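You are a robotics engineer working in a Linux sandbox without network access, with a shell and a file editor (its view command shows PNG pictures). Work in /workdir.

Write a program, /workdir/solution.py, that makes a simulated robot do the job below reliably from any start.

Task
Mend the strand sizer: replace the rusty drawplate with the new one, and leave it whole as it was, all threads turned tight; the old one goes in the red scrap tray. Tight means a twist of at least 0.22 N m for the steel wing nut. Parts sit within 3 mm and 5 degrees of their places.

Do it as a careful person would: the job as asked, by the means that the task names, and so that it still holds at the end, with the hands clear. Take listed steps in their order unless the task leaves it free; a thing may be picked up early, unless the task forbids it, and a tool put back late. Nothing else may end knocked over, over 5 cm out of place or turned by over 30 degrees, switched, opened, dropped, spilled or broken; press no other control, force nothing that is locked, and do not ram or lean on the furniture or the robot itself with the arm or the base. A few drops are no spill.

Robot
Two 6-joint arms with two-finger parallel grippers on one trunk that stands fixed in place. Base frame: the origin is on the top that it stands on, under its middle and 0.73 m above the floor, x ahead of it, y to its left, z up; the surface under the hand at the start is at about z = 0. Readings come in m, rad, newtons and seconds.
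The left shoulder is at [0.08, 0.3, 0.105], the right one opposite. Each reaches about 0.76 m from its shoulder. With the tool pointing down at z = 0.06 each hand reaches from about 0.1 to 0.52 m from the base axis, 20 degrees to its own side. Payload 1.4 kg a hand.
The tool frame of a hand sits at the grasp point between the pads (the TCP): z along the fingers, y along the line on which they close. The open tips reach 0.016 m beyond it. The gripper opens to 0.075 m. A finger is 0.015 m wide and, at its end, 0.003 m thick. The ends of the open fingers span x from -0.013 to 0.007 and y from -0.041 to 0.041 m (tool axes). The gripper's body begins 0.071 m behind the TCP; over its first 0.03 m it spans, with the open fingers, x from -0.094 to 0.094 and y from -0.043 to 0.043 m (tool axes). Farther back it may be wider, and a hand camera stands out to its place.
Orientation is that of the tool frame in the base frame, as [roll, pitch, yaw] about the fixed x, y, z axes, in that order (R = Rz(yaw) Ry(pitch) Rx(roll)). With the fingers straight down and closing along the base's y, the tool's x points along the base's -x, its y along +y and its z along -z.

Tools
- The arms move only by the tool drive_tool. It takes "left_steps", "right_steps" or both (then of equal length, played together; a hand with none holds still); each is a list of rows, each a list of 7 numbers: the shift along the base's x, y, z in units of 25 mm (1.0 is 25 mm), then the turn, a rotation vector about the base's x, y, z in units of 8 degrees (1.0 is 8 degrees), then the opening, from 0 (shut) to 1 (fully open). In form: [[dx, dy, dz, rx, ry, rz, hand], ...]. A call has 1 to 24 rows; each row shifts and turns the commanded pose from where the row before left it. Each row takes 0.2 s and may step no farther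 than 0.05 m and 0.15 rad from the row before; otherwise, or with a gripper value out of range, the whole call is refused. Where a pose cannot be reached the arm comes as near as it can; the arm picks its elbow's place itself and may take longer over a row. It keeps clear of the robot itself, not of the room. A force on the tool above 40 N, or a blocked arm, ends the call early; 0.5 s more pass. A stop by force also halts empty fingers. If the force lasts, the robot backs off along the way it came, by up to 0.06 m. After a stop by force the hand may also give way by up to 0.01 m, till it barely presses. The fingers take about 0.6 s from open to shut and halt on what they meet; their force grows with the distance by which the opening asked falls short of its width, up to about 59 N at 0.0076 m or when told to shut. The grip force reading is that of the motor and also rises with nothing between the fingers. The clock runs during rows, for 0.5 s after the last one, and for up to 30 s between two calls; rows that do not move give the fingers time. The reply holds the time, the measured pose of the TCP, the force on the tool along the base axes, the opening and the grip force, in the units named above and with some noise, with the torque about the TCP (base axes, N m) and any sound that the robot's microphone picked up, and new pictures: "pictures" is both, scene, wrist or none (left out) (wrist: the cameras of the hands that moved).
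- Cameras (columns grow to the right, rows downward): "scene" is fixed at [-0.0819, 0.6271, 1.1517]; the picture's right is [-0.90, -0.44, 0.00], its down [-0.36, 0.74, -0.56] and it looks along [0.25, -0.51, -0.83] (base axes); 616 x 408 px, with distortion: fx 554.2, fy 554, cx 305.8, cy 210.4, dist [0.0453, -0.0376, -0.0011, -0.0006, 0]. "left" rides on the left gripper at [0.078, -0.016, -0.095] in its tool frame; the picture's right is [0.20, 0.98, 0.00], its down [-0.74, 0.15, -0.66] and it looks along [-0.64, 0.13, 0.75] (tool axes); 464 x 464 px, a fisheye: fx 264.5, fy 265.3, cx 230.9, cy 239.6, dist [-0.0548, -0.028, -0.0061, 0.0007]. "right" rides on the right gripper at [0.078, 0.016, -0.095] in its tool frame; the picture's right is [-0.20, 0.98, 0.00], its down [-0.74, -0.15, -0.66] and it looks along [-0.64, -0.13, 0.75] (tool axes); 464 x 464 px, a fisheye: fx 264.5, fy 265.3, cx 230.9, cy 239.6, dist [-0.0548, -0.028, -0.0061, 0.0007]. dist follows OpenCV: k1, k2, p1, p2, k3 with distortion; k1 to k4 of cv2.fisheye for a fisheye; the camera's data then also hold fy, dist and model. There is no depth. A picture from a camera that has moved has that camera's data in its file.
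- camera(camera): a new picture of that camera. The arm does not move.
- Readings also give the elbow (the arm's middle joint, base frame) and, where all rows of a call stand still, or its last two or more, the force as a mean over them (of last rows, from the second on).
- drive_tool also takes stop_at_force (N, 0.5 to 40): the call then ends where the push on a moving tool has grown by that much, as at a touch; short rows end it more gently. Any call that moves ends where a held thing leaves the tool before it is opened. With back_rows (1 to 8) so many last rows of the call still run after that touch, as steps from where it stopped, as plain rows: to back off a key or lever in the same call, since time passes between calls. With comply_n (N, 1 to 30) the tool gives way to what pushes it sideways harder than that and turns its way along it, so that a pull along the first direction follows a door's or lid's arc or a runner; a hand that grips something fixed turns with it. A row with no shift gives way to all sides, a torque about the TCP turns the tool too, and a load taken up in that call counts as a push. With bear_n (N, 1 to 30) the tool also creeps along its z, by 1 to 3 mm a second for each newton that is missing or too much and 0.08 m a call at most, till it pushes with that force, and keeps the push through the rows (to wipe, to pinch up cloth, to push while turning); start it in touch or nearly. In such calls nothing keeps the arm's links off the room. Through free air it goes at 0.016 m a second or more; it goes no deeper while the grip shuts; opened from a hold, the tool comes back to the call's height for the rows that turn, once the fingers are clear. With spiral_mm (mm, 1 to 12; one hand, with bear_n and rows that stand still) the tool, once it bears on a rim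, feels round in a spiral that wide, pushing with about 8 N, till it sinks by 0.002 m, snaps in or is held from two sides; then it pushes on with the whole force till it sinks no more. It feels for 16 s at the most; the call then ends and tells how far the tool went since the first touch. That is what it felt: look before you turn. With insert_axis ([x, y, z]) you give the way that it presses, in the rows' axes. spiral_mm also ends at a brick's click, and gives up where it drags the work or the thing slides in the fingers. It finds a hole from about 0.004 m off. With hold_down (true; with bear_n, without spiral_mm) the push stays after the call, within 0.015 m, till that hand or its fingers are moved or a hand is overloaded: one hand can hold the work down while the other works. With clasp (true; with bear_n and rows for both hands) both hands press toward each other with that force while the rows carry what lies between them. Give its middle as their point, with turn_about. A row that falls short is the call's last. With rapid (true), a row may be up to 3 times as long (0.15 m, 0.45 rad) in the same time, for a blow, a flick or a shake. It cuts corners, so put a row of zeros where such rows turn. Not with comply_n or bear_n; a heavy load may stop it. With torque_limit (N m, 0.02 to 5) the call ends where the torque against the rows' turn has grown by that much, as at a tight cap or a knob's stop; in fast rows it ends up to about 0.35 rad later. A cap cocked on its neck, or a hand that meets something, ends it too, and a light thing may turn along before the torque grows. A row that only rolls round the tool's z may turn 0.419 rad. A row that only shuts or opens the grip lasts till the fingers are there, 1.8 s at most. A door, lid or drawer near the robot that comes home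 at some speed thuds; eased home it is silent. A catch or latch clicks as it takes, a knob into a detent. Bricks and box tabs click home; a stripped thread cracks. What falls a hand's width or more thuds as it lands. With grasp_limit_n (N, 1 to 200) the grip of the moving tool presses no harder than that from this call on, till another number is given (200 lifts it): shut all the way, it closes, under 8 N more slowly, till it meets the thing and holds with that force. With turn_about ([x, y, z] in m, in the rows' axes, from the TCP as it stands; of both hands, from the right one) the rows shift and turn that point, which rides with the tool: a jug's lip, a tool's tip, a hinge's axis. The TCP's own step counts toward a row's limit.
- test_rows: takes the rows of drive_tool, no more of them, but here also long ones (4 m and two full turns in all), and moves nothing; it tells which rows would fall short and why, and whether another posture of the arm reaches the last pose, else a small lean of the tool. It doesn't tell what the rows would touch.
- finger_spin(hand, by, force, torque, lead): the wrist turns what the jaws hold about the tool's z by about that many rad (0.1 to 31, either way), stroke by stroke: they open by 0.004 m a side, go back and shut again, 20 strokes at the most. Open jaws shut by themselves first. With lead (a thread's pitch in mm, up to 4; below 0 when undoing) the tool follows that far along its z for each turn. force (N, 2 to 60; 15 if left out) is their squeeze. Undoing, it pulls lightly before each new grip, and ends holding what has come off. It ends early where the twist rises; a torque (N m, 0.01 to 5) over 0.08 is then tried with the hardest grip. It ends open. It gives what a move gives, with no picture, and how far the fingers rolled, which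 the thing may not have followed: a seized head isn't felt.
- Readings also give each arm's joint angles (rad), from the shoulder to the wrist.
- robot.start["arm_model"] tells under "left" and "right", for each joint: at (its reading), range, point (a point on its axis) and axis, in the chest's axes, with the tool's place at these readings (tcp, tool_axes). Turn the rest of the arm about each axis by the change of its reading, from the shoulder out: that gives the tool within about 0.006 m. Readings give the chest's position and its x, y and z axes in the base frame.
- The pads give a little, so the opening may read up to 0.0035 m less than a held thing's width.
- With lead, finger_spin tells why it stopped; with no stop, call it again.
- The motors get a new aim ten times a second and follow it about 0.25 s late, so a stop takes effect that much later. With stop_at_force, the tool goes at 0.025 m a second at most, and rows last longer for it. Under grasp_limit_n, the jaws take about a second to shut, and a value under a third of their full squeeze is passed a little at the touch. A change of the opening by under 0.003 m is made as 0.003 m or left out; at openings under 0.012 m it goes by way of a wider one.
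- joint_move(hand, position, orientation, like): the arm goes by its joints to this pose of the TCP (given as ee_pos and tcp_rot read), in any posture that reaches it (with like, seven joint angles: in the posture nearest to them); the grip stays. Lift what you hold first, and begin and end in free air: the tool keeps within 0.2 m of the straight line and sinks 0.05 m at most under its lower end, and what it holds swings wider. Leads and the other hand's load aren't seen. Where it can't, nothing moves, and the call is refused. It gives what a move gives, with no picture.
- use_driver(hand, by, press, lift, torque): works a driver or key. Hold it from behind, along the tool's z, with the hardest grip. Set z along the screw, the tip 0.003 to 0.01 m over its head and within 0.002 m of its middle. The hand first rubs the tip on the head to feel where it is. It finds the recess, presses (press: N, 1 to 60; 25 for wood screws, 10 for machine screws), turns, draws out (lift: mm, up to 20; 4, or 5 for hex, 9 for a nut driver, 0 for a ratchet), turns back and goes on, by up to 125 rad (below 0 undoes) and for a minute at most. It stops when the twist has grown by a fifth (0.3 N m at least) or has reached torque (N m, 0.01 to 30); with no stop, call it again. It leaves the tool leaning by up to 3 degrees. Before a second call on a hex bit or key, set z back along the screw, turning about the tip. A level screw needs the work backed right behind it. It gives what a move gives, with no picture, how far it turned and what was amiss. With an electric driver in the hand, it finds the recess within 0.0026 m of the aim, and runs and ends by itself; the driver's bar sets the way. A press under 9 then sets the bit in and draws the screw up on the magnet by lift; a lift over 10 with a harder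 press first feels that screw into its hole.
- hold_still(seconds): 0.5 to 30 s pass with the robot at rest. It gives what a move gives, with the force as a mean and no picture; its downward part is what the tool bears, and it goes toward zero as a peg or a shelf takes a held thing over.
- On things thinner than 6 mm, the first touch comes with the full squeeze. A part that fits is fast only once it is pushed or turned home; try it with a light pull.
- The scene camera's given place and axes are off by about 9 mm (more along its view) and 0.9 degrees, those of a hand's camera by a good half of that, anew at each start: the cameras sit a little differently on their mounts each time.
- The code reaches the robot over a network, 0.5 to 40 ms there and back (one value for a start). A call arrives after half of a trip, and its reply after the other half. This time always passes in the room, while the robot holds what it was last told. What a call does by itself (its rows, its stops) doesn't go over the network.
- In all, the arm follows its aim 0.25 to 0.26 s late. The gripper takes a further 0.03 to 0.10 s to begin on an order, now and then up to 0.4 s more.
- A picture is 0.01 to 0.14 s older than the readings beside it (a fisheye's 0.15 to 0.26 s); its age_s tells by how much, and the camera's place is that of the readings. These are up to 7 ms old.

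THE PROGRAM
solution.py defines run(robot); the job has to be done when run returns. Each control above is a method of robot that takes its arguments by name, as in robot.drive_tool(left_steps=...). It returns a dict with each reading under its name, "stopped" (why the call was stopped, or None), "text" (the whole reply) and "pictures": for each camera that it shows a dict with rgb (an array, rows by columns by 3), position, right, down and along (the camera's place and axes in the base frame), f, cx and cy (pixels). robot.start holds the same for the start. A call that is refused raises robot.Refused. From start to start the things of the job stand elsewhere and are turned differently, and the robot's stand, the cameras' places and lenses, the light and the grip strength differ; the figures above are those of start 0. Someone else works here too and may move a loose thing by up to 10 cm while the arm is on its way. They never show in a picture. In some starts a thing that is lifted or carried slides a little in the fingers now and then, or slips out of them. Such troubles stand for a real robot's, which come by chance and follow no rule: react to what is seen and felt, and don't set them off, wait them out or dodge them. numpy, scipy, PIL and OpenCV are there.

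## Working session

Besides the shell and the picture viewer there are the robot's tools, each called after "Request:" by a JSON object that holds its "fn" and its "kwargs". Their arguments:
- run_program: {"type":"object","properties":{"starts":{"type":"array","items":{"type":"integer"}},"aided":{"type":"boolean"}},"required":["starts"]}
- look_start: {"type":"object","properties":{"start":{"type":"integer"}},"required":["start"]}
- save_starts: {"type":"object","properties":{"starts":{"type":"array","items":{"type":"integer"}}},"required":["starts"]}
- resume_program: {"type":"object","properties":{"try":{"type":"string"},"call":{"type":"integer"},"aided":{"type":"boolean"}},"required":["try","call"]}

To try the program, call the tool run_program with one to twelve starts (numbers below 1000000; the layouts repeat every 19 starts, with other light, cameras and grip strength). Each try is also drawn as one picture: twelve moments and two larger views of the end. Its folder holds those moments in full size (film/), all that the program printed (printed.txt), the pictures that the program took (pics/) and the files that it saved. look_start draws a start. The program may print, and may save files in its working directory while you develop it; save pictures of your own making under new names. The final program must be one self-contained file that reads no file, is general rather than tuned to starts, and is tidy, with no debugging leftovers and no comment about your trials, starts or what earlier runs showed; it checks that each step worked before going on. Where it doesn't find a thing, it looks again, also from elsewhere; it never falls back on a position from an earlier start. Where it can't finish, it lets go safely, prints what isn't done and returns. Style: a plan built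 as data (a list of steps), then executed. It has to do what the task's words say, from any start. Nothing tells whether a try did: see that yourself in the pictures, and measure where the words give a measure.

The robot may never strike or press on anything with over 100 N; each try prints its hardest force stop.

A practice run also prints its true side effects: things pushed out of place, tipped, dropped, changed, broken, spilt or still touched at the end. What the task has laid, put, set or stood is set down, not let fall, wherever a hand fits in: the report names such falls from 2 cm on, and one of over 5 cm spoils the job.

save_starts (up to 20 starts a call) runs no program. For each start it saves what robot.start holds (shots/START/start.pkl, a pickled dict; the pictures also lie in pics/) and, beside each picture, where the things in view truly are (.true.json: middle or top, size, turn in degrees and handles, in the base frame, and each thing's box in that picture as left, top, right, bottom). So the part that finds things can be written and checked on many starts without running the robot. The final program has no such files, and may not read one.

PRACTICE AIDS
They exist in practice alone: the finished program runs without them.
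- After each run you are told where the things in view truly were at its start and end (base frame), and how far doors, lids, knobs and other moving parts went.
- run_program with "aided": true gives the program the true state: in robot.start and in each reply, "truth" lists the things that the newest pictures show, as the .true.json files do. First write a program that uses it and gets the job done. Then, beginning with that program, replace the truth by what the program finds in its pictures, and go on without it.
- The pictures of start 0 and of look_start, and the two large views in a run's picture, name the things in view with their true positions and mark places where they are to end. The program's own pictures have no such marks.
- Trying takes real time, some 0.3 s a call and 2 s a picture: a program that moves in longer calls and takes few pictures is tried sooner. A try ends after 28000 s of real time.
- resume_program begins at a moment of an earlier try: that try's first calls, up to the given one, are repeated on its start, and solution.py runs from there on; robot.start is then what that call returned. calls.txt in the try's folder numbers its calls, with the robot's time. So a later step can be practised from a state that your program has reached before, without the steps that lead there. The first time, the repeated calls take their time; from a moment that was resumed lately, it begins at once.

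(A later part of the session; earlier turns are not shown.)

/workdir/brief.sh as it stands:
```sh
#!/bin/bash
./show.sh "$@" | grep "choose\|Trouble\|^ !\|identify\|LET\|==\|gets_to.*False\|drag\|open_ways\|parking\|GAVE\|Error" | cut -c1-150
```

```bash
cd /workdir && python3 build.py && cat src/g_job.py
```

```text
from f_bench import *  # dev


# ---------------------------------------------------------------- moving about

REST_HEIGHT, VIEW_HEIGHT, BERTH = 0.165, 0.185, 9 * MM
MEETING = (0.24, 0, 0.195)  # where the two hands meet, in the robot's frame


def swept(tools, gap, load=None, held=None):
    """Points all over a hand and its load, at each of these tool poses."""
    points = np.vstack([hand_points(gap)] + ([carry(held, load.points)] if load else []))
    return np.vstack([carry(tool, points) for tool in tools])


class Mover:
    """Takes the hands about the bench, one at a time, and looks for things."""

    def __init__(self, robot):
        self.robot, self.bench = robot, Bench()
        self.arms = [Arm(robot, side) for side in ("left", "right")]

    def nearest(self, at):
        return min(self.arms, key=lambda arm: arm.polar(pose(at))[1])

    def travel(self, arm, goal):
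        for other in self.arms:
            if other is not arm:
                self.rest(other)
        self.go(arm, goal)

    def crowding(self, arm, tools):
        """By how much, in sum, the hand and its load come too close to the bench and its things at these poses."""
        points = swept(tools, arm.gap, arm.load, arm.held)
        return (BERTH - np.minimum(self.bench.clearances(points, arm.load), points[:, 2])).clip(0).sum()

    def route(self, arm, goal):
        """The lowest level way round the shoulder to above a pose that is not crowded, or else the least crowded."""
        start, best, least = arm.tool, None, np.inf
        ends, lowest = (arm.polar(start), arm.polar(goal)), max(start[2, 3], goal[2, 3])
        way, turn = np.linalg.norm((goal - start)[:2, 3]), np.linalg.norm((ends[1] - ends[0])[2:])
        stations = np.linspace(*ends, 3 + 2 * int(max(way / 0.022, turn / 0.3)))
        bow = np.outer(np.sin(np.linspace(0, np.pi, len(stations))), (0, 1, 0, 0, 0))
        for outward, height in product((0, -0.08, 0.05), np.arange(lowest, max(lowest + MM, 0.196), 0.006)):
            path = [arm.at_polar(height, *station) for station in stations + outward * bow]
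            if self.crowding(arm, path) < 0.9 * least:
                with suppress(Trouble):
                    path = [arm.eased(tool)[0] for tool in path]
                    if (crowding := self.crowding(arm, path)) < 0.9 * least:
                        best, least = path, crowding
            if not least:
                break
        return best, least

    def go(self, arm, goal):
        """Go up, round the shoulder and down to a pose."""
        path, arm.resting = self.route(arm, goal)[0], False
        if path is None:
            raise Trouble(f"the {arm.side} arm finds no way")
        legs = [path[:1]] if path[0][2, 3] > arm.tool[2, 3] + 4 * MM else []
        legs += [path[2::2], [goal]] if path[0][2, 3] > goal[2, 3] + 4 * MM else [[*path[2:-1:2], goal]]
        for leg in legs:
            arm.unhindered(arm.move(*leg, stride=0.028 if arm.load else 0.035))
        arm.arrive()

    def rest(self, arm):
        if not arm.resting:
            self.go(arm, arm.drawn_in(REST_HEIGHT, -10 * DEG, 0))
            arm.resting = True

    def withdraw(self):
        for arm in self.arms:
            self.rest(arm)

    def scene_view(self):
        self.withdraw()
        view = View(self.robot.camera(camera="scene")["pictures"]["scene"])
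        view.pose = self.arms[0].stand @ view.read
        return view

    def sweep(self, arm, azimuth=45):
        """Pictures from a raised hand, from the robot's middle round to the hand's own side."""
        for roll in (45, -25, -90):
            self.travel(arm, arm.drawn_in(VIEW_HEIGHT, azimuth * DEG, roll * DEG))
            yield self.bench.look(arm)

    def close_views(self, at, size):
        """Pictures of something of this size at a point, from close by and from three sides."""
        arm, views = self.nearest(at), []
        azimuth, radius = arm.polar(pose(at))[:2]
        for roll in (-60, 0, 60):
            for back, height in product((0, 0.05, 0.1), np.arange(min(at[2] + 0.045 + size / 2, REST_HEIGHT), 0.2, 0.01)):
                tool = arm.at_polar(height, azimuth, np.clip(radius - back, 0.14, 0.45), roll * DEG) @ pose(EX * -0.02)
                if arm.strain(tool) < 0.5 and self.bench.clearance(swept(arm.eased(tool)[:1], 0.075)) > 15 * MM:
                    with suppress(OutOfReach):
                        self.travel(arm, tool)
                        if arm.grip < 1 and not arm.load:
                            arm.open(0.075)
                        views.append(self.bench.look(arm))
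                        break
        return views

    def views(self):
        """Pictures of the whole bench, from one place after another."""
        yield self.scene_view()
        for azimuth, arm in product((5, 30), self.arms[::-1]):
            yield from self.sweep(arm, azimuth)

    def find(self, thing, views):
        """Find the tray or the rack in these pictures, or else anywhere on the bench."""
        if not (self.bench.find(views, thing) or any(self.bench.find([view], thing) for view in self.views())):
            raise Trouble(f"the {thing.name} is nowhere to be seen")

    def find_sizer(self):
        bench = self.bench
        for view in self.views():
            fit = spot(view, bench.landmark()[0], "green", 94 * MM, bench.parts["clamp bar"].size[:2], least=0.4)
            if fit:
                eye, seen = view.pose[:3, 3], fit.found[:3, 3]
                sizer = pose(eye + (seen - eye) * eye[2] / (eye[2] - seen[2]), upright(fit.found))
                for arm in self.arms:
                    arm.anchor(sizer, on_top(20 * MM, 2 * DEG, 2 * MM))
                bench.sizer.place, bench.robot.place = pose(), inv(sizer)
                view.pose = inv(sizer) @ view.pose
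                bench.bare |= plain_cells(view)[0]
                return
        raise Trouble("the sizer is nowhere to be seen")

    def survey(self):
        """Find the sizer, the tray, the rack with the new plate, and the bench's bare places."""
        bench = self.bench
        if bench.sizer.place is None:
            for arm in self.arms:
                bench.know_fingers(arm, View(self.robot.start["pictures"][arm.side]))
            self.find_sizer()
        views = [view for arm in self.arms for view in self.sweep(arm)]
        bench.robot.place = motion(np.mean([arm.state[arm.STAND] for arm in self.arms], axis=0)) @ self.arms[0].stand
        bench.find_leaflet(views)
        for thing in (bench.rack, bench.tray):
            self.find(thing, views)

    def within_reach(self, at):
        ahead = carry(inv(self.bench.robot.place), at)[0]
        return ahead > -0.06 and 0.11 < self.nearest(at).polar(pose(at))[1] < 0.56

    def tours(self, part):
        """Sets of pictures that between them show all places where a part may have got to."""
        yield self.close_views(np.r_[part.last_known[:2], 0.06], part.size.max())
        for arm in sorted(self.arms, key=lambda arm: arm is not self.nearest(part.last_known)):
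            yield list(self.sweep(arm))
        for at in box((0, 0.1), both(0.09), [0.11]):
            yield self.close_views(np.array(at), part.size.max())
        yield [self.scene_view()]

    def in_seat(self, part, seat, play):
        """Whether a part has fallen into a seat close to where it was lost, or has got caught there."""
        if np.linalg.norm((part.last_known - seat[:3, 3])[:2]) > 0.04:
            return False
        views = self.close_views(carry(seat, part.middle), part.size.max())
        if part.thin:
            return any(self.bench.seated(view, part, seat, play) for view in views)
        return self.bench.identify(views, part, [seat @ spin(yaw * DEG) for yaw in range(0, 180 if part.pieces is NUT else 1, 12)])

    def seek(self, part):
        """Find a part that has slipped or was moved. It may be in its seat, or lie anywhere and anyhow."""
        bench, size, tried = self.bench, part.size.max(), []
        if self.in_seat(part, part.seat, 0.5 * MM) or part is bench.new and self.in_seat(part, bench.rack.place @ RACKED, 6 * MM):
            return
        for views in self.tours(part):
            oddities = [(area / (0.1 + np.linalg.norm((at - part.last_known)[:2])), at) for view in views
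                        for area, at in bench.oddities(view, part) if area > size * part.size[2] / 8 and self.within_reach(at)]
            for _, at in sorted(oddities, key=lambda oddity: -oddity[0])[:4]:
                if all(np.linalg.norm((at - other)[:2]) > 0.2 * size + 5 * MM for other in tried):
                    tried.append(at)
                    close = self.close_views(at, size)
                    spots = [spot for view in close for _, spot in bench.oddities(view, part)]
                    spots = [spot for spot in spots if np.linalg.norm((spot - at)[:2]) < 0.5 * size + 0.015]
                    if spots and bench.identify(close, part, bench.guesses(part, np.median(spots, axis=0))):
                        return
        raise Trouble(f"the {part.name} is nowhere to be seen")


# ---------------------------------------------------------------- taking and placing parts

class Handler(Mover):
    """Takes parts, and sets them down on the bench or into their places."""

    def holder(self, part):
        return next((arm for arm in self.arms if arm.load is part), None)

    def choose(self, part, *places):
        """The arm and the grasp that serve best to take a part and to bring it to these places, or None."""
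        bench, charted, floor = self.bench, self.bench.charted(), part.lowest(part.place) - 0.3 * MM
        # These two are modelled too large, so a slight overlap with them is only a drawback.
        rough = [thing for thing in (bench.robot, bench.leaflet) if thing.place is not None]

        def cost(arm, grasp, place):
            first = place @ grasp.tool
            roll, points = abs(arm.polar(first)[2]), swept([first], grasp.opening)
            if first[2, 2] > -0.72 or roll > MOST_ROLL - 5 * DEG or points[:, 2].min() < floor:
                return np.inf
            room, loose = bench.clearance(points + EZ * 2 * MM, part, *rough), np.min([thing.distance(points) for thing in rough], 0)
            if room < 0.5 * MM or (loose == 0).mean() > 0.1:
                return np.inf
            room, strain = min(room, loose.min()), arm.strain(first)
            if part.round and strain > 4 * DEG and not (grasp.makeshift or part.mounted):
                return np.inf
            tools = [place @ grasp.tool for place in places]
            if part.round or grasp.makeshift:
                tools = [arm.at_polar(tool[2, 3], *arm.polar(tool)[:2]) for tool in tools]
            onward = sum(4 * arm.strain(tool) + 0.3 * arm.polar(tool)[1] for tool in tools)
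            if grasp.makeshift:
                left = tipping(self.stance(part, grasp, inv(grasp.tool)))
                onward = min(onward, 1) + grasp.makeshift + 3 * max(0, left - 30 * DEG) * (not part.thin)
                onward += 2 * (part is bench.new and not self.passable(arm, part, grasp))
            return (4 * strain + 0.3 * arm.polar(first)[1] + onward + self.stretched(arm, part)
                    + 0.01 * roll + slant(first) + 3 * abs(grasp.tool[1, 3])
                    + 20 * max(0, 12 * MM - room) + 200 * max(0, 3 * MM - room) + 30 * (loose == 0).mean()
                    + sum(0.5 * (apart(tool, first, 0.05) < 0.01) for tool in part.tried)
                    + (not part.mounted) * (1 - at_cells(charted, points[points[:, 2] < first[2, 3] + 0.11]).mean()))

        least, best = np.inf, None
        for grasp in part.grasps + ([] if part.mounted else sorted(part.makeshifts(), key=lambda grasp: grasp.makeshift)):
            turns = [0] if part.round or part.mounted or grasp.makeshift else [0, np.pi]
            for arm, turn in product(self.arms, turns) if grasp.makeshift < least else ():
                value = cost(arm, grasp, part.place @ spin(turn)) + (3 if part is bench.new else 0.3) * turn
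                if value < least:
                    least, best = value, (arm, grasp, part.place @ spin(turn))
        if best is None:
            return None
        arm, grasp, part.place = best
        return arm, grasp

    def stretched(self, arm, part):
        """Whether an arm would have to lean over a nut's or collar's stud, which is closer to the other one."""
        over = arm.at_polar(part.entry + 0.02, *arm.polar(part.home)[:2])
        return part.round and arm is not self.nearest(part.home[:3, 3]) and arm.strain(over) > 3 * DEG

    def open_ways(self, part, place):
        """The shifts that bring a part ever farther from the things near it and well within reach, the best first."""
        bench, options = self.bench, []
        points = carry(place, part.points) * (1, 1, 0) + EZ * 3 * MM
        for far, yaw in product((0.04, 0.08, 0.12), range(0, 360, 30)):
            way = carry(spin(yaw * DEG), EX * far)
            crowding = [(0.025 - bench.clearances(points + share * way)).clip(0).mean() for share in np.linspace(0, 1, 5)]
            end = points.mean(0) + way
            outlying = max(0, abs(self.nearest(end).polar(pose(end))[1] - 0.3) - 0.12, 0.09 - carry(inv(bench.robot.place), end)[0])
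            if (np.diff(crowding) < 2 * MM).all():
                options.append((crowding[-1] + 0.05 * far + 0.2 * outlying, way))
        return [way for _, way in sorted(options, key=lambda option: option[0])]

    def drag(self, part):
        """Press the shut fingertips on a part that lies too close to something, and draw it out onto open bench.
        Nothing is dragged that stands on its edge, or with which the tray would come along."""
        place, arm = self.bench.forget(part), self.nearest(part.last_known)
        if part.thin and slant(place) < 45 * DEG or self.bench.tray.distance(part.last_known * (1, 1, 0)) < MM:
            return
        for way, aside, lean, roll in product(self.open_ways(part, place)[:6], (0, -0.3, 0.3), (0, 20, 35), (0, -50, 50, -100, 100)):
            plumb = part.middle + EY * aside * part.size[1] + np.outer(np.arange(-20, 60) * MM, place[2, :3])
            top = carry(place, plumb[np.flatnonzero(part.shape.holds(plumb)).max(initial=20)])
            tool = downward(top, arm.azimuth(top) + roll * DEG, lean * DEG, heading(-way)) @ pose(EZ * -TIP)
            tools = [shifted(tool, by) for by in (EZ * 0.04, EZ * 3 * MM, EZ * 3 * MM + way / 2, EZ * 3 * MM + way)]
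            untried = all(apart(tools[-1], tried, 0) > 0.035 for tried in part.tried)
            if untried and self.bench.clearance(swept(tools, 0)) > 3 * MM and max(map(arm.strain, tools)) < DEG:
                part.tried.append(tools[-1])
                arm.open(0)
                self.travel(arm, tools[0])
                self.bench.look(arm)
                arm.settle(tools[0], 2 * MM)
                if self.lower(arm, tool, 8 * MM) > -6 * MM:
                    part.last_place = shifted(place, 0.7 * way)
< truncated lines 272-515 >
...elf.set_down(arm, place)
        self.bench.shunned.pop()
        place = arm.tool @ arm.held
        if part.thin:
            self.lay_down(arm, place[:3, 0])
        elif tipping(place) < 70 * DEG:
            self.release(arm, pose([*place[:2, 3], part.lowest(place)], upright(place)))
        else:
            self.release(arm, place)
        self.watch(arm, part)

    @staticmethod
    def freed(part, by=6 * MM):
        """A part's place straight above its home, just free of the sizer."""
        return pose([*part.home[:2, 3], part.entry + by])

    def sidestep(self, arm):
        """Take a plate to the side of the sizer, so that it passes the studs at a distance."""
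        beside = shifted(self.freed(arm.load, 10 * MM), EX * np.sign(arm.shoulder[0]) * 0.045)
        self.travel(arm, beside @ inv(arm.held))
        self.bench.look(arm)

    def square_up(self, arm):
        """Stand a plate on the sizer's base, where it cannot fall between the slack fingers, and grip it anew."""
        part, grasp = arm.load, arm.grasp
        stand = shifted(part.home, EX * np.sign(arm.shoulder[0]) * 0.031)
        self.sidestep(arm)
        arm.unhindered(arm.move(shifted(stand, EZ * 0.02) @ inv(arm.held), stride=0.015))
        self.bench.look(arm)
        self.set_down(arm, stand, 15 * MM)
        arm.relax()
        stand = upright(pose([*(arm.tool @ arm.held)[:2, 3], stand[2, 3]], arm.tool @ arm.held))
        arm.open(grasp.width + 4 * MM)
        arm.settle(stand @ grasp.tool)
        self.grip(arm, part, grasp)
        self.lift(arm, part, grasp, stand)

    @staticmethod
    def aim(arm, place, aside=0.0):
        """The tool pose that brings the load to a place, or some mm aside. A round part keeps its turn."""
        if arm.load.round:
            place = pose(place[:3, 3], upright(arm.tool @ arm.held))
        return shifted(place, EY * aside * MM) @ inv(arm.held)

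    def insert(self, arm, roll=0.0):
        """Bring the load over its place, line it up by pictures and lower it till it is seated. Where it catches,
        it is drawn up and tried anew, also a little to either side."""
        part = arm.load
        if part.thin and np.linalg.norm((arm.tool @ arm.held)[:2, 3]) > 0.01:
            self.sidestep(arm)
        over = self.freed(part, 10 * MM) @ inv(arm.held)
        self.travel(arm, arm.at_polar(over[2, 3], *arm.polar(over)[:2], roll) if part.round else over)
        entered, catch, seated = (-7 * MM, 6, 9 * MM) if part.thin else (-4 * MM, 12, 3.5 * MM)
        for aside in (0, 0, 1.5, -1.5):
            for rise, within in ((7 * MM, MM), (4 * MM, 0.6 * MM)):
                self.bench.look(arm)
                if part.thin and apart(inv(arm.grasp.tool), arm.held, 0.07) > 14 * MM:
                    raise Trouble(f"the {part.name} sits askew in the fingers")
                arm.settle(self.aim(arm, self.freed(part, rise), aside), within)
            free = arm.force[2] + catch
            if (self.lower(arm, self.aim(arm, self.freed(part, entered), aside), 2 * MM) < MM and arm.force[2] < free
                    and self.lower(arm, self.aim(arm, part.seat)) < seated):
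                return
            self.draw_up(arm)
        raise Trouble(f"the {part.name} does not go in")


# ---------------------------------------------------------------- the steps of the job

STROKE_END, WINGS_PASS = 90 * DEG, 64 * MM


class Job(Handler):

    def take_off(self, part):
        """Set a part on the bench, unless it stands there already."""
        if self.holder(part) or part.lowest(part.place) > 4 * MM or slant(part.place) > 3 * DEG:
            self.park(self.pick(part, self.freed(part)))

    def put_on(self, part):
        if not part.mounted:
            arm = self.take(part, self.freed(part), part.home)
            self.insert(arm)
            self.release(arm, part.home)
            if not self.bench.seated(self.bench.look(arm), part, part.home):
                self.bench.forget(part)
                raise Trouble(f"the {part.name} does not sit in its place")
        part.place, part.mounted = part.home, True

    def in_tray(self, part):
        corners = carry(inv(self.bench.tray.place) @ part.place, part.shape.corners)
        return (abs(corners) < self.bench.tray.size * (0.5, 0.5, 1) + 5 * MM).all()

    def scrap(self, part):
        """Lay the plate in the tray. If it has fallen in, one try is made to lay it down anew."""
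        if self.holder(part) or part.fell or not self.in_tray(part):
            part.fell = False
            arm = self.pick(part, *[self.freed(part)] * part.mounted, self.bench.tray.place)
            if np.linalg.norm(arm.tool[:2, 3]) < 0.03 and not arm.grasp.makeshift:
                self.sidestep(arm)
            self.into_tray(arm)
            self.watch(arm, part)
            if not self.in_tray(part):
                raise Trouble(f"the {part.name} does not lie in the tray")

    def into_tray(self, arm):
        tray, stance = self.bench.tray, self.stance(arm.load, arm.grasp, arm.held)
        foot = pose((0 if arm.grasp.makeshift else -24 * MM, 0, 4 * MM))
        stand = min((foot @ spin(turn) @ stance for turn in (0, np.pi)),
                    key=lambda stand: abs(arm.polar(tray.place @ stand @ inv(arm.held))[2]))
        self.travel(arm, shifted(tray.place @ stand, EZ * 0.04) @ inv(arm.held))
        view = self.bench.look(arm)
        if not self.bench.follow(view, tray):
            self.find(tray, [view])
            raise Trouble("the tray is not where it was")
        arm.settle(shifted(tray.place @ stand, EZ * 0.03) @ inv(arm.held), 2 * MM)
        if self.lower(arm, tray.place @ stand @ inv(arm.held), 8 * MM) > 12 * MM:
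            raise Trouble("the plate did not reach the tray's floor")
        self.lay_down(arm, tray.place[:3, 0], foot[2, 3])

    # ---- the wing nuts

    @staticmethod
    def on_nut(arm, part, roll):
        at = carry(part.place, part.grasps[0].tool[:3, 3])
        return arm.at_polar(at[2], *arm.polar(pose(at))[:2], roll)

    def rolling(self, arm, part, to, lead=0.0):
        """The commands that roll the hand round a stud, rising by `lead` for each rad."""
        start = arm.polar(arm.tool)[2]
        rolls = np.linspace(start, to, 2 + int(abs(to - start) / 0.402))[1:]
        return arm.way(arm.aim, [shifted(self.on_nut(arm, part, roll), EZ * lead * (roll - start)) for roll in rolls])

    def stroke(self, arm, part, to, limit):
        """Turn a gripped nut along its thread. Tells why the turn stopped short, or None."""
        start, lead = arm.polar(arm.tool)[2], PITCH / (2 * np.pi)
        stopped = arm.drive(self.rolling(arm, part, to, lead), torque_limit=limit)
        turned = arm.polar(arm.tool)[2] - start
        part.place = shifted(part.place @ spin(turned), EZ * lead * turned)
        return stopped

    def regrip(self, arm, part, roll):
        """Open wide, roll back over the wings and take the hub again."""
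        aims = [arm.aim] + self.rolling(arm, part, roll)
        arm.unhindered(arm.drive(aims, [WINGS_PASS / 0.075] * len(aims)))
        self.grip(arm, part, part.grasps[0])

    @staticmethod
    def wing_roll(arm, part, way):
        """The roll at which the fingers lie along the wings, at the start of a stroke this way round."""
        roll = heading(part.place[:3, 0]) - arm.azimuth(part.place[:3, 3])
        return wrap(roll + way * 30 * DEG, np.pi) - way * 30 * DEG

    def take_hub(self, part, way):
        """Take a nut that is on its stud by its hub. Where the wings were misjudged, a light grip finds the way."""
        arm, grasp = self.nearest(part.place[:3, 3]), part.grasps[0]
        over = self.above(part, part.place, part.place @ grasp.tool)
        self.travel(arm, shifted(self.on_nut(arm, part, self.wing_roll(arm, part, way)), over))
        arm.open(WINGS_PASS)
        self.bench.look(arm)
        roll = arm.polar(arm.tool)[2]
        arm.settle(shifted(self.on_nut(arm, part, roll), over), 2 * MM)
        arm.unhindered(arm.creep(shifted(self.on_nut(arm, part, roll), EZ * 2 * MM), 12 * MM, stop_at_force=25))
        self.bench.follow_nut(self.bench.look(arm), part)
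        for _ in range(7):
            roll = self.wing_roll(arm, part, way)
            arm.unhindered(arm.drive(self.rolling(arm, part, roll)))
            arm.settle(self.on_nut(arm, part, roll), MM)
            arm.open(0, grasp_limit_n=8)
            if arm.gap < grasp.width - 6 * MM:
                self.bench.forget(part)
                raise Trouble(f"the {part.name} is not on its stud")
            if arm.gap < grasp.width + 1.5 * MM:
                self.grip(arm, part, grasp)
                return arm
            arm.open(WINGS_PASS)
            part.place = part.place @ spin(27 * DEG)
        raise Trouble(f"the fingers do not get at the hub of the {part.name}")

    @staticmethod
    def comes_off(arm):
        """Whether the gripped nut follows a light pull."""
        start, aim = arm.tool, arm.aim
        arm.creep(shifted(start, EZ * 7 * MM), 3.5 * MM)
        if arm.tool[2, 3] - start[2, 3] > 4 * MM:
            return True
        arm.drive(arm.line(arm.aim, aim, 7 * MM))
        return False

    def unscrew(self, part):
        if part.mounted:
            arm = self.take_hub(part, 1)
            for _ in range(20):
                stopped = self.stroke(arm, part, STROKE_END, 0.35)
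                if (stopped or part.place[2, 3] > THREAD_TOP - 2 * MM) and self.comes_off(arm):
                    self.lift(arm, part, part.grasps[0], shifted(self.bench.forget(part), EZ * 6 * MM))
                    break
                arm.unhindered(stopped)
                self.regrip(arm, part, -STROKE_END)
            else:
                raise Trouble(f"the {part.name} does not come off")
        self.take_off(part)

    def start_thread(self, part):
        """Set a nut on its stud and give it half a turn, bearing on it lightly. It must then resist a pull."""
        arm = self.take(part, self.freed(part))
        self.insert(arm, STROKE_END)
        arm.relax()
        part.place = pose([*part.seat[:2, 3], arm.tool[2, 3] - arm.grasp.tool[2, 3] - MM], upright(arm.tool @ arm.held))
        self.stroke(arm, part, -STROKE_END, 0.3)
        if self.comes_off(arm):
            self.bench.forget(part)
            raise Trouble(f"the {part.name} does not catch its thread")
        part.place[2, 3] = THREAD_TOP - PITCH / 2
        part.mounted, arm.load = True, None
        self.regrip(arm, part, STROKE_END)
        return arm

    def screw_on(self, part):
        arm = self.take_hub(part, -1) if part.mounted else self.start_thread(part)
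        for _ in range(20):
            if self.stroke(arm, part, -STROKE_END, 0.3):
                break
            self.regrip(arm, part, STROKE_END)
        else:
            raise Trouble(f"the {part.name} does not get tight")
        if part.place[2, 3] > part.home[2, 3] + 3 * MM:
            raise Trouble(f"the {part.name} stopped short of its collar")
        self.tighten(arm, part)
        arm.relax()
        arm.open(part.grasps[0].width + 6 * MM, WINGS_PASS)
        arm.unhindered(arm.move(shifted(arm.tool, self.above(part, part.place, arm.tool)), stride=0.015))
        self.bench.follow_nut(self.bench.look(arm), part)

    @staticmethod
    def tighten(arm, part):
        """Turn on in small steps till the twist is well over what is asked."""
        enough = max(arm.torque[2] + 0.35, 0.5)
        for _ in range(15):
            arm.unhindered(arm.drive([arm.aim @ spin(4 * DEG)] * 3))
            print('   tz', arm.torque[2], np.degrees(arm.polar(arm.tool)[2]))  # dev
            if arm.torque[2] > enough:
                return
        raise Trouble(f"the {part.name} does not get tight")

    # ---- going through the plan

    def clear_hands(self):
        """Bring each working hand up into free air; an empty one opens first."""
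        for arm in self.arms:
            if arm.load:
                self.draw_up(arm)
            elif not arm.resting:
                arm.open(min(arm.gap + 0.02, 0.075))
                height, (azimuth, radius, *turn) = arm.tool[2, 3], arm.polar(arm.tool)
                height += np.clip(0.155 - height, 0.005, 0.05)
                arm.move(arm.at_polar(height, azimuth, max(radius, min(height, 0.15)), *turn), stride=0.015)
            if abs(arm.tool[2, 1]) > 0.5:
                arm.move(shifted(levelled(arm.tool), EZ * 0.01))

    def recover(self, afresh):
        """After a trouble: free the hands and find what is lost. To start `afresh`, a load is set down. The new
        plate would fall flat, and is gripped anew instead."""
        self.clear_hands()
        for arm in self.arms:
            if arm.load is self.bench.new and not arm.grasp.makeshift:
                self.square_up(arm)
            elif afresh and arm.load and not arm.load.thin:
                self.park(arm)
        for part in self.bench.parts.values():
            if part.place is None and not self.holder(part) and not (part is self.bench.new and self.bench.racked):
                self.seek(part)
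                if part.off_seat() < 4 * MM:
                    part.place, part.mounted = pose(part.seat[:3, 3], part.place if part.round else None), True

    def attempt(self, action, *arguments):
        """Do something, and anew after each trouble. Tells whether it is done."""
            try:
                if tried:
                    self.recover(afresh=tried % 3 == 0)
                action(*arguments)
                return True
            except (Trouble, self.robot.Refused, ValueError, cv2.error) as trouble:
                print(f"Trouble: {trouble}")
                import traceback; traceback.print_exc() if not isinstance(trouble, Trouble) else 0  # dev
        return False

    def let_go(self):
        """Set down what is held, and draw both hands back."""
        self.clear_hands()
        for arm in self.arms:
            if arm.load:
                self.park(arm)
        self.withdraw()


PLAN = [
    ("survey", None),
    ("unscrew", "right wing nut"),
    ("unscrew", "left wing nut"),
    ("take_off", "left collar"),
    ("take_off", "right collar"),
    ("take_off", "clamp bar"),
    ("scrap", "rusty plate"),
    ("put_on", "new plate"),
    ("put_on", "clamp bar"),
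    ("put_on", "right collar"),
    ("put_on", "left collar"),
    ("screw_on", "left wing nut"),
    ("screw_on", "right wing nut"),
    ("withdraw", None),
]


def run(robot):
    job = Job(robot)
    for index, (step, name) in enumerate(PLAN):
        if not job.attempt(getattr(job, step), *([job.bench.parts[name]] if name else [])):
            job.attempt(job.let_go)
            print("Not done:", "; ".join(f"{step} {name or ''}".replace("_", " ").strip() for step, name in PLAN[index:]))
            return
    print("The sizer is mended, and the rusty plate lies in the scrap tray.")
```

```bash
cd /workdir && cat show.sh; ls runs | tail -30
```

```text
#!/bin/bash
# show.sh rundir [from-pattern [to-pattern]]
sed -n "/${2:-==}/,/${3:-^real}/p" runs/$1/out.txt | grep -v 'File\|\^\^\|~~~' | sed "s/[\"']stopped in row \([0-9]*\) [^:]*: the force on the tool changed.*/touch \1/; s/  */ /g; s/\[ /[/g; s/ \]/]/g" | cut -c1-190
030_start148
030_start163
030_start165
031_start146
032_start146
033_start146
034_start134
034_start135
034_start138
034_start139
034_start140
034_start143
034_start145
034_start146
034_start147
034_start149
034_start163
034_start165
035_start134
035_start135
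035_start138
035_start139
035_start140
035_start143
035_start150
035_start151
035_start152
035_start153
035_start154
035_start163
```

```bash
cd /workdir && sed -n 268,520p src/g_job.py
```

```text
                self.bench.look(arm)
                arm.settle(tools[0], 2 * MM)
                if self.lower(arm, tool, 8 * MM) > -6 * MM:
                    part.last_place = shifted(place, 0.7 * way)
                    arm.drive([arm.aim] * 6 + arm.way(arm.aim, [shifted(arm.tool, way + unit(way) * 0.01)], 4 * MM), bear_n=6)
                arm.move(shifted(arm.tool, EZ * 0.04), stride=0.015)
                return

    @staticmethod
    def beyond(part, place, tool, way):
        """The shift this way that takes the fingertips from round a part to just clear of it and of its stud."""
        points = carry(place, part.shape.corners)
        if part.round and place[2, 3] > POST_TOP:
            points = np.vstack([points, [*place[:2, 3], STUD_TOP]])
        return way * (((points - tool[:3, 3]) @ way).max() + TIP + 10 * MM)

    def above(self, part, place, tool):
        return self.beyond(part, place, tool, unit(EZ - tool[:3, 1] * tool[2, 1]))

    def way_out(self, part, place, tool):
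        """The poses by which the hand leaves a part. A finger that lies under it goes out level, so as not to lift it."""
        if abs(tool[2, 1]) < 0.5:
            return [shifted(tool, self.above(part, place, tool))]
        clear = shifted(tool, self.beyond(part, place, tool, unit(tool[:3, 2] * (-1, -1, 0))) + EZ * MM)
        return [clear, shifted(clear, EZ * 0.02), shifted(levelled(clear), EZ * 0.045)]

    def reach_for(self, arm, part, grasp):
        """Bring the open fingers round a part, steering by pictures."""
        rise = self.above(part, part.place, part.place @ grasp.tool)
        self.travel(arm, shifted(part.place @ grasp.tool, rise))
        arm.open(grasp.opening)
        self.watch(arm, part)
        arm.settle(shifted(part.place @ grasp.tool, rise), 2 * MM)
        arm.unhindered(arm.creep(shifted(part.place @ grasp.tool, unit(rise) * 2 * MM), 12 * MM, stop_at_force=25))
        self.watch(arm, part, strict=not grasp.makeshift)
        arm.settle(part.place @ grasp.tool, MM)

    def watch(self, arm, part, strict=True):
        """Take a picture, and see where exactly a loose part is."""
        view = self.bench.look(arm)
        if not (part.mounted or self.bench.follow(view, part)) and strict:
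            self.bench.forget(part)
            raise Trouble(f"the {part.name} is not where it was")

    @staticmethod
    def grip(arm, part, grasp):
        arm.open(grasp.width + 4 * MM, max(grasp.width - 9 * MM, 0), grasp_limit_n=200)
        if not max(-4.5 * MM, 0.7 * MM - grasp.width) < arm.gap - grasp.width < 2 * MM:
            raise Trouble(f"the fingers did not close on the {part.name}")

    def lift(self, arm, part, grasp, place):
        """Draw a gripped part straight up from a place till it is free, and see how it has come along."""
        arm.load, arm.grasp, arm.held = part, grasp, inv(arm.tool) @ place
        if part.thin:
            self.bench.look(arm, just_gripped=True)
        self.draw_up(arm)
        self.bench.look(arm)

    @staticmethod
    def draw_up(arm):
        part, place = arm.load, arm.tool @ arm.held
        threaded = np.linalg.norm((place - part.home)[:2, 3]) < 0.01
        rise = part.entry + 10 * MM - place[2, 3] if threaded else min(0.026, REST_HEIGHT - arm.tool[2, 3])
        if rise > 2 * MM:
            arm.unhindered(arm.creep(shifted(arm.tool, EZ * rise), 8 * MM, stop_at_force=30))

    def pick(self, part, *places):
        """The arm that holds a part, after picking it up if none does."""
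        if not self.holder(part):
            if (choice := self.choose(part, *places)) is None:
                self.drag(part)
                raise Trouble(f"no hand gets at the {part.name}")
            arm, grasp = choice
            part.tried.append(part.place @ grasp.tool)
            self.reach_for(arm, part, grasp)
            place = self.bench.forget(part)
            self.grip(arm, part, grasp)
            self.lift(arm, part, grasp, place)
            part.tried = []
        return self.holder(part)

    def take(self, part, *places):
        """The arm that holds a part properly. One that lies awkwardly or far off is first set up near its home."""
        for _ in range(3):
            arm = self.pick(part, *places)
            if not (arm.grasp.makeshift or self.stretched(arm, part)):
                return arm
            if part.thin and self.passable(arm, part, arm.grasp):
                self.square_up(self.hand_over(arm))
            else:
                self.park(arm)
        raise Trouble(f"no hand takes the {part.name} properly")

    @staticmethod
    def passable(arm, plate, grasp):
        """Whether a plate, held by its edges, sticks out on the camera's side, and with that end which belongs on
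        the other hand's side of the sizer."""
        return carry(inv(grasp.tool), plate.middle)[0] > 30 * MM and grasp.tool[1, 0] * np.sign(arm.shoulder[1]) < -0.93

    def hand_over(self, giver):
        """Pass a plate that is held by its edges to the other hand, which takes it by its faces."""
        part, shown, (taker,) = giver.load, copy(giver.load), set(self.arms) - {giver}
        inward = (90 if giver.side == "right" else -90) * DEG
        self.travel(giver, self.bench.robot.place @ downward(MEETING, 0, 45 * DEG, inward))
        self.bench.look(giver)
        grasp = min((grasp for grasp in part.grasps if grasp.tool[1, 3] * giver.held[0, 1] > 0),
                    key=lambda grasp: 4 * taker.strain(self.freed(part, 10 * MM) @ grasp.tool) + slant(grasp.tool))
        shown.place = giver.tool @ giver.held
        if shown.place[2, 2] < 0:
            shown.place = shown.place @ pose(2 * part.middle, rot(EY * np.pi))
        try:
            self.go(taker, shown.place @ grasp.tool @ pose(EZ * -0.04))
            taker.open(grasp.opening)
            for back in (32 * MM, 0):
                view = self.bench.look(taker)
                view.blinds.append((fingers(giver.gap), inv(view.pose) @ giver.tool))
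                self.bench.follow(view, shown)
                taker.settle(shown.place @ grasp.tool @ pose(EZ * -back), MM)
            self.grip(taker, part, grasp)
            giver.load, taker.load, taker.grasp, taker.held = None, part, grasp, inv(taker.tool) @ shown.place
        finally:
            for arm in (taker, giver):
                if not (arm.load or arm.resting):
                    arm.open(arm.gap + 5 * MM, arm.gap + 12 * MM)
                    arm.move(arm.tool @ pose(EZ * -0.05), stride=0.015)
                    self.rest(arm)
        self.bench.look(taker, just_gripped=True)
        return taker

    @staticmethod
    def lower(arm, tool, beyond=5 * MM):
        """Go down to a pose and a little beyond, till the load bears. Tells how far above the pose that was."""
        near, stopped = shifted(tool, EZ * 5 * MM), None
        if arm.tool[2, 3] > near[2, 3] + 3 * MM:
            stopped = arm.creep(near, 8 * MM, stop_at_force=18)
        stopped = stopped or arm.creep(shifted(tool, -EZ * beyond), 2 * MM, stop_at_force=8)
        if stopped and "force" not in stopped:
            arm.unhindered(stopped)
        return arm.tool[2, 3] - tool[2, 3]

    def release(self, arm, place):
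        """Let go of a load that comes to rest at this place, and draw the fingers clear of it."""
        part, grasp = arm.load, arm.grasp
        arm.relax()
        way = self.way_out(part, arm.tool @ arm.held, arm.tool)
        arm.load, part.place = None, place
        if len(way) > 1:
            arm.open(grasp.width + 6 * MM)
        else:
            arm.open(grasp.width + 4 * MM, grasp.opening)
        arm.unhindered(arm.move(*way, stride=0.015))

    def lay_down(self, arm, toward, floor=0.0):
        """Let go of a plate. One that stands on its edge sinks flat, leaning on a finger all the way."""
        part = arm.load
        if arm.grasp.makeshift:
            return self.release(arm, shifted(arm.tool @ arm.held, EZ * (floor - part.lowest(arm.tool @ arm.held))))
        arm.relax()
        start, stand = arm.tool, upright(arm.tool @ arm.held)
        way = np.sign(stand[:3, 0] @ toward)
        tips, aims, gaps = start[2, 3] - stand[2, 3] - TIP, [], []
        for lean in np.repeat(np.arange(0, 91, 6), 2) * DEG:
            reach, height = part.size[2] * np.sin(lean), np.clip(part.size[2] * np.cos(lean) - 20 * MM, 6 * MM, tips)
            gap = 12 * MM + 63 * MM * np.sin(lean) ** 2
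            shift = way * stand[:3, 0] * (reach + 2 * MM - gap / 2) * (lean > 0) + EZ * (height - tips)
            aims.append(arm.aim_for(shifted(start, shift)))
            gaps.append(gap / 0.075)
        arm.load, part.place = None, stand @ pose((way * 1.5 * MM, 0, 1.5 * MM), rot(EY * way * np.pi / 2))
        arm.unhindered(arm.drive(aims, gaps))
        arm.unhindered(arm.move(shifted(arm.tool, EZ * 0.06), stride=0.015))

    @staticmethod
    def stance(part, grasp, held):
        """How a held part can be set down: upright, or as nearly so as the hand can lean. A flat plate stays flat."""
        tool, hand = inv(held), hand_points(grasp.width + 6 * MM)
        if part.thin:
            flat = part.laid(rot(EY * np.sign(tool[0, 2]) * np.pi / 2))
            return shifted(flat, EZ * max(0, -carry(flat @ tool, hand)[:, 2].min())) if grasp.makeshift else pose()
        lean, axis = np.arccos(np.clip(-tool[2, 2], -1, 1)), unit(np.cross(EZ, tool[:3, 2]))
        for most in np.arange(55 if part.round else 42, -1, -5) * DEG:
            place = part.laid(rot(axis * max(lean - most, 0)))
            if (carry(place @ tool, hand)[:, 2] > 0.1 * (TIP - hand[:, 2]) - MM).all():
                break
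        return place

    def bare_places(self, arm, part, grasp, held, stance, reserved, span):
        """Places on bare bench for a part in this stance, those close to its home first."""
        bench = self.bench
        room, charted = bench.elbow_room(reserved), bench.charted()
        cells, lean = GRID[::4, ::4].reshape(-1, 3), slant(stance @ inv(held))
        offsets = (cells - arm.shoulder)[:, :2]
        usable = (at_cells(room, cells) > 25 * MM) & (abs(np.linalg.norm(offsets, axis=1) - 0.28) < span - 0.03 * lean)
        usable &= carry(inv(bench.robot.place), cells)[:, 0] > 0.09
        cells, azimuths, options = cells[usable], heading(offsets[usable].T), []
        way = np.linalg.norm((cells - part.home[:3, 3])[:, :2], axis=1)
        if self.stretched(arm, part):
            way += 3 * (np.linalg.norm((cells - self.nearest(part.home[:3, 3]).shoulder)[:, :2], axis=1) - 0.38).clip(0)
        for yaw in np.arange(-180, 180, 30 if part.round and lean < 0.3 else 15) * DEG:
            place = spin(yaw) @ stance
            tool = place @ inv(held)
            least = at_cells(room, cells[:, None] + carry(place, part.points)).min(1)
            hand = swept([tool], grasp.opening)[hand_points(0)[:, 2] > -0.11]
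            known = at_cells(charted, cells[:, None] + hand).all(1)
            roll = abs(wrap(arm.polar(tool)[2] + arm.azimuth(tool[:3, 3]) - azimuths))
            inward = -lean * np.cos(heading(tool[:3, 2]) - azimuths)
            cost = way - 2 * least.clip(0, 0.04) + 0.01 * roll + 0.05 * inward
            good = known & (least > 12 * MM) & (roll < 100 * DEG) & (inward < 0.2)
            if part is bench.new:  # so that this hand can take it by the end that serves to pass it on
                good &= abs(wrap(heading(place[:3, 1] * arm.shoulder[1]) - azimuths)) < 105 * DEG
            options += [(value, shifted(place, at)) for value, at in zip(cost[good], cells[good])]
        return [place for _, place in sorted(options, key=lambda option: option[0])]

    def parking(self, arm, part, grasp, held, reserved=()):
        """A place for a part with room for the hand: close by, or else farther off, or else as the part lay."""
        stance, lying = self.stance(part, grasp, held), part.laid(grasp.lay)
        for wish, berth in (((stance, list(reserved), 0.12), 18 * MM), ((stance, [], 0.24), 10 * MM), ((lying, [], 0.2), 10 * MM)):
            awkward = []
            for place in self.bare_places(arm, part, grasp, held, *wish):
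                if len(awkward) > 4 or any(np.linalg.norm((place - other)[:2, 3]) < 0.04 for other in awkward):
                    continue
                tool = place @ inv(held)
                tools = [shifted(levelled(tool), EZ * 0.03), shifted(tool, EZ * 0.02), tool, *self.way_out(part, place, tool)]
                if self.bench.clearance(swept(tools, grasp.opening), part) > berth and max(map(arm.strain, tools)) < 0.1 * DEG:
                    if arm.load is not part or self.route(arm, tools[0])[1] == 0:
                        return place
                    awkward.append(place)
            if awkward:
                return awkward[0]
        raise Trouble(f"there is no bare place for the {part.name}")

    def set_down(self, arm, place, leeway=6 * MM):
        """Lower the load from just above a place till it bears there."""
        arm.settle(shifted(place @ inv(arm.held), EZ * 0.015), 2 * MM)
        if self.lower(arm, place @ inv(arm.held), 8 * MM) > leeway:
            raise Trouble(f"something is in the way of the {arm.load.name}")

    def park(self, arm):
        """Set the load down on the bench. The bar's place is kept free for it; a place that fails is not tried again."""
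        part, bar, reserved = arm.load, self.bench.parts["clamp bar"], []
        if bar.mounted and (choice := self.choose(bar, self.freed(bar))):
            porter, grasp = choice
            reserved = [copy(bar)]
            reserved[0].place = self.parking(porter, bar, grasp, inv(grasp.tool))
        place = self.parking(arm, part, arm.grasp, arm.held, reserved)
        self.bench.shunned.append(place[:3, 3])
        self.travel(arm, shifted(levelled(place @ inv(arm.held)), EZ * 0.03))
        self.bench.look(arm)
        self.set_down(arm, place)
        self.bench.shunned.pop()
        place = arm.tool @ arm.held
        if part.thin:
            self.lay_down(arm, place[:3, 0])
        elif tipping(place) < 70 * DEG:
```

```bash
cd /workdir && ./brief.sh 035_start135 "== step 11" | head -60; echo ------; ./brief.sh 035_start138 "== step 8" | head -60; echo -----; ./brief.sh 035_start153 "== step 4" | head -80
```

```text
------
-----
```

```bash
cd /workdir && grep -n "==" runs/035_start135/out.txt | head -30; tail -40 runs/035_start135/out.txt | cut -c1-200; cat tmp/stub.py; cat drops.py
```

```text
2:== 0 survey None call 0 t=0 real 1
20:== 1 unscrew right wing nut call 21 t=36.6 real 144
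75:== 2 unscrew left wing nut call 89 t=174.8 real 653
131:== 3 take_off left collar call 157 t=298.2 real 1138
157:== 4 take_off right collar call 179 t=329.5 real 1256
184:== 5 take_off clamp bar call 205 t=362.5 real 1372
209:== 6 scrap rusty plate call 229 t=394.8 real 1473
238:== 7 put_on new plate call 256 t=434.3 real 1609
274:== 8 put_on clamp bar call 288 t=483.0 real 1785
305:== 9 put_on right collar call 319 t=522.4 real 1882
335:== 10 put_on left collar call 345 t=556.6 real 1974
366:== 11 screw_on left wing nut call 376 t=592.7 real 2072
  go #398 t=624.2 tool [ 68.92  65.01 129.94] roll 57 lag [0.5 0.3 0.4] F [-0.8  0.1 -0.7] Tz -0.00 gap 75.0
  look 399 left tool [ 68.71  64.01 129.87] located True jump [-0.21 -1.   -0.07 -0.05 -0.05 -0.29]
  oddities #399 t=624.2 view 395 580@[120.  -1.   0.] 133@[ 46. 100.   0.]
  oddities #399 t=624.2 view 397 665@[119.  -2.   0.]
  oddities #399 t=624.2 view 399 590@[121.   1.   0.]
  go #401 t=632.7 tool [116.64 -19.79  70.93] roll -58 lag [-0.8  1.8  1.4] F [-2.19  1.21 -0.5 ] Tz 0.03 gap 75.0
  look 402 left tool [117.13 -19.11  73.07] located True jump [ 0.5   0.67  2.14 -0.06 -0.16  0.02]
  go #404 t=637.5 tool [ 94.33  15.11 201.27] roll 0 lag [-0.7 -0.3  1.9] F [-2.69  1.81 -2.1 ] Tz -0.02 gap 75.0
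  look 405 left tool [ 92.74  16.   201.11] located True jump [-1.59  0.89 -0.16  0.3   0.18 -0.36]
  go #406 t=640.8 tool [ 98.14  34.52 199.47] roll 57 lag [ 0.8 -1.  -0.1] F [ 0.99 -1.21  2.1 ] Tz 0.02 gap 75.0
  look 407 left tool [ 98.9   33.35 199.85] located True jump [ 0.76 -1.17  0.39 -0.16 -0.3  -0.25]
  oddities #407 t=640.8 view 402 413@[118.  -5.   0.] 165@[165.   3.   0.] 73@[ 49. -27.   0.]
  oddities #407 t=640.8 view 405 687@[119.   1.   0.] 105@[56. 65.  0.]
  oddities #407 t=640.8 view 407 379@[117.  -1.   0.] 86@[155.  21.   0.]
  identify #407 t=640.8 left wing nut near [118.09  -1.26   0.  ] True merit 1.18 [111.62   4.61  13.9 ] tilt 121
  choose #407 t=640.8 left wing nut left [-4.36 16.09  5.6 ] w 11/32 makeshift 2.35 lean 34 roll -104
Trouble: the left arm finds no way
  choose #409 t=660.3 left wing nut left [-8.38 14.41  5.6 ] w 11/32 makeshift 2.50 lean 42 roll 72
Trouble: the left arm finds no way
  choose #411 t=666.7 left wing nut left [-4.36 16.09  5.6 ] w 11/32 makeshift 2.35 lean 34 roll -104
Trouble: the left arm finds no way
  choose #413 t=674.1 left wing nut left [-0.05 16.    5.6 ] w 11/32 makeshift 2.00 lean 31 roll -100
Trouble: the left arm finds no way
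  choose #415 t=681.5 left wing nut left [-8.38 14.41  5.6 ] w 11/32 makeshift 2.50 lean 42 roll 72
Trouble: the left arm finds no way
  choose #417 t=688.3 left wing nut left [-4.36 16.09  5.6 ] w 11/32 makeshift 2.35 lean 34 roll -104
Trouble: the left arm finds no way
  choose #419 t=695.5 left wing nut left [-0.05 16.    5.6 ] w 11/32 makeshift 2.00 lean 31 roll -100
Trouble: the left arm finds no way
  choose #421 t=701.4 left wing nut left [-8.38 14.41  5.6 ] w 11/32 makeshift 2.50 lean 42 roll 72
Trouble: the left arm finds no way
  choose #423 t=707.6 left wing nut left [-4.36 16.09  5.6 ] w 11/32 makeshift 2.35 lean 34 roll -104
Trouble: the left arm finds no way
  choose #425 t=715.1 left wing nut left [-0.05 16.    5.6 ] w 11/32 makeshift 2.00 lean 31 roll -100
Trouble: the left arm finds no way
  choose #427 t=721.1 left wing nut left [-8.38 14.41  5.6 ] w 11/32 makeshift 2.50 lean 42 roll 72
Trouble: the left arm finds no way
GAVE UP
  go #431 t=731.6 tool [-19.65 273.58 166.35] roll 0 lag [ 3.1 -0.7  1.3] F [ 1.01  1.19 -0.5 ] Tz -0.01 gap 75.0
real 2399.639681816101 cpu 175.55486302
import sys,os; sys.path.insert(0,'/workdir'); sys.path.insert(0,'/workdir/tmp')
import dev, drops
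S={134:(7,),135:(11,),140:(7,),163:(9,),138:(8,),139:(6,),143:(7,),150:(1,8),151:(2,6),152:(3,12),153:(4,5),154:(6,10)}
def run(robot):
    s=int(os.getcwd().split('start')[-1])
    dev.run_steps(robot,0,99,before=drops.hook({k:'drop' for k in S[s]},s))
"""dev: let parts go in mid air or on their side, and let the plan recover"""
import dev
from dev import *
def hook(schedule,seed):
    """schedule: {step index: 'drop'|'tip'}"""
    rng=np.random.default_rng(seed)
    def before(job,i):
        for a in job.arms: a.__dict__.pop('drive',None)
        for k in ('stance','set_down'): job.__dict__.pop(k,None)
        kind=schedule.get(i)
        if kind=='drop':
            for arm in job.arms:
                def drive(aims,grips=None,arm=arm,**k):
                    if arm.load and np.linalg.norm((aims[-1]-arm.aim)[:2,3])>.03:
                        for a in job.arms: a.__dict__.pop('drive',None)
                        row=int(rng.integers(1,max(2,len(aims)-1)));aims=aims[:row+1]+aims[row:row+1]*6
                        grips=[arm.grip]*row+[(arm.grasp.width+.012)/.075]*3+[0]*4
                        print('LET GO',arm.load.name,'row',row)
                    return Arm.drive(arm,aims,grips,**k)
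                arm.drive=drive
        if kind=='tip':
            name=PLAN[i][1]
            def set_down(arm,place):
                del job.set_down
                part=arm.load;base=place@inv(arm.held);lean=(78 if name=='clamp bar' else 70)*DEG
                opts=[]
                for s in (-1,1):
                  for h in (.012,.02,.03,.045):
                    t=shifted(base,EZ*h)@pose(turn=rot(EX*s*lean));pts=swept([t],arm.gap+.02)
                    if pts[:,2].min()>.002 and job.bench.clearance(pts,part)>.01 and arm.strain(t)<.01: opts.append((h,t));break
                if not opts: print('NO TIP');return Handler.set_down(job,arm,place)
                t=min(opts,key=lambda o:o[0])[1]
                print('TIP',name,t[2,3]);arm.move(shifted(t,EZ*.02),t);arm.load=None;arm.open(arm.grasp.width+.012,arm.grasp.width+.02)
                clear=shifted(arm.tool,t[:3,2]*(-.04,-.04,0)+EZ*.003);arm.move(clear,shifted(clear,EZ*.02),shifted(levelled(clear),EZ*.045));arm.load=part;arm.open(0,0)
            job.set_down=set_down
    return before
```

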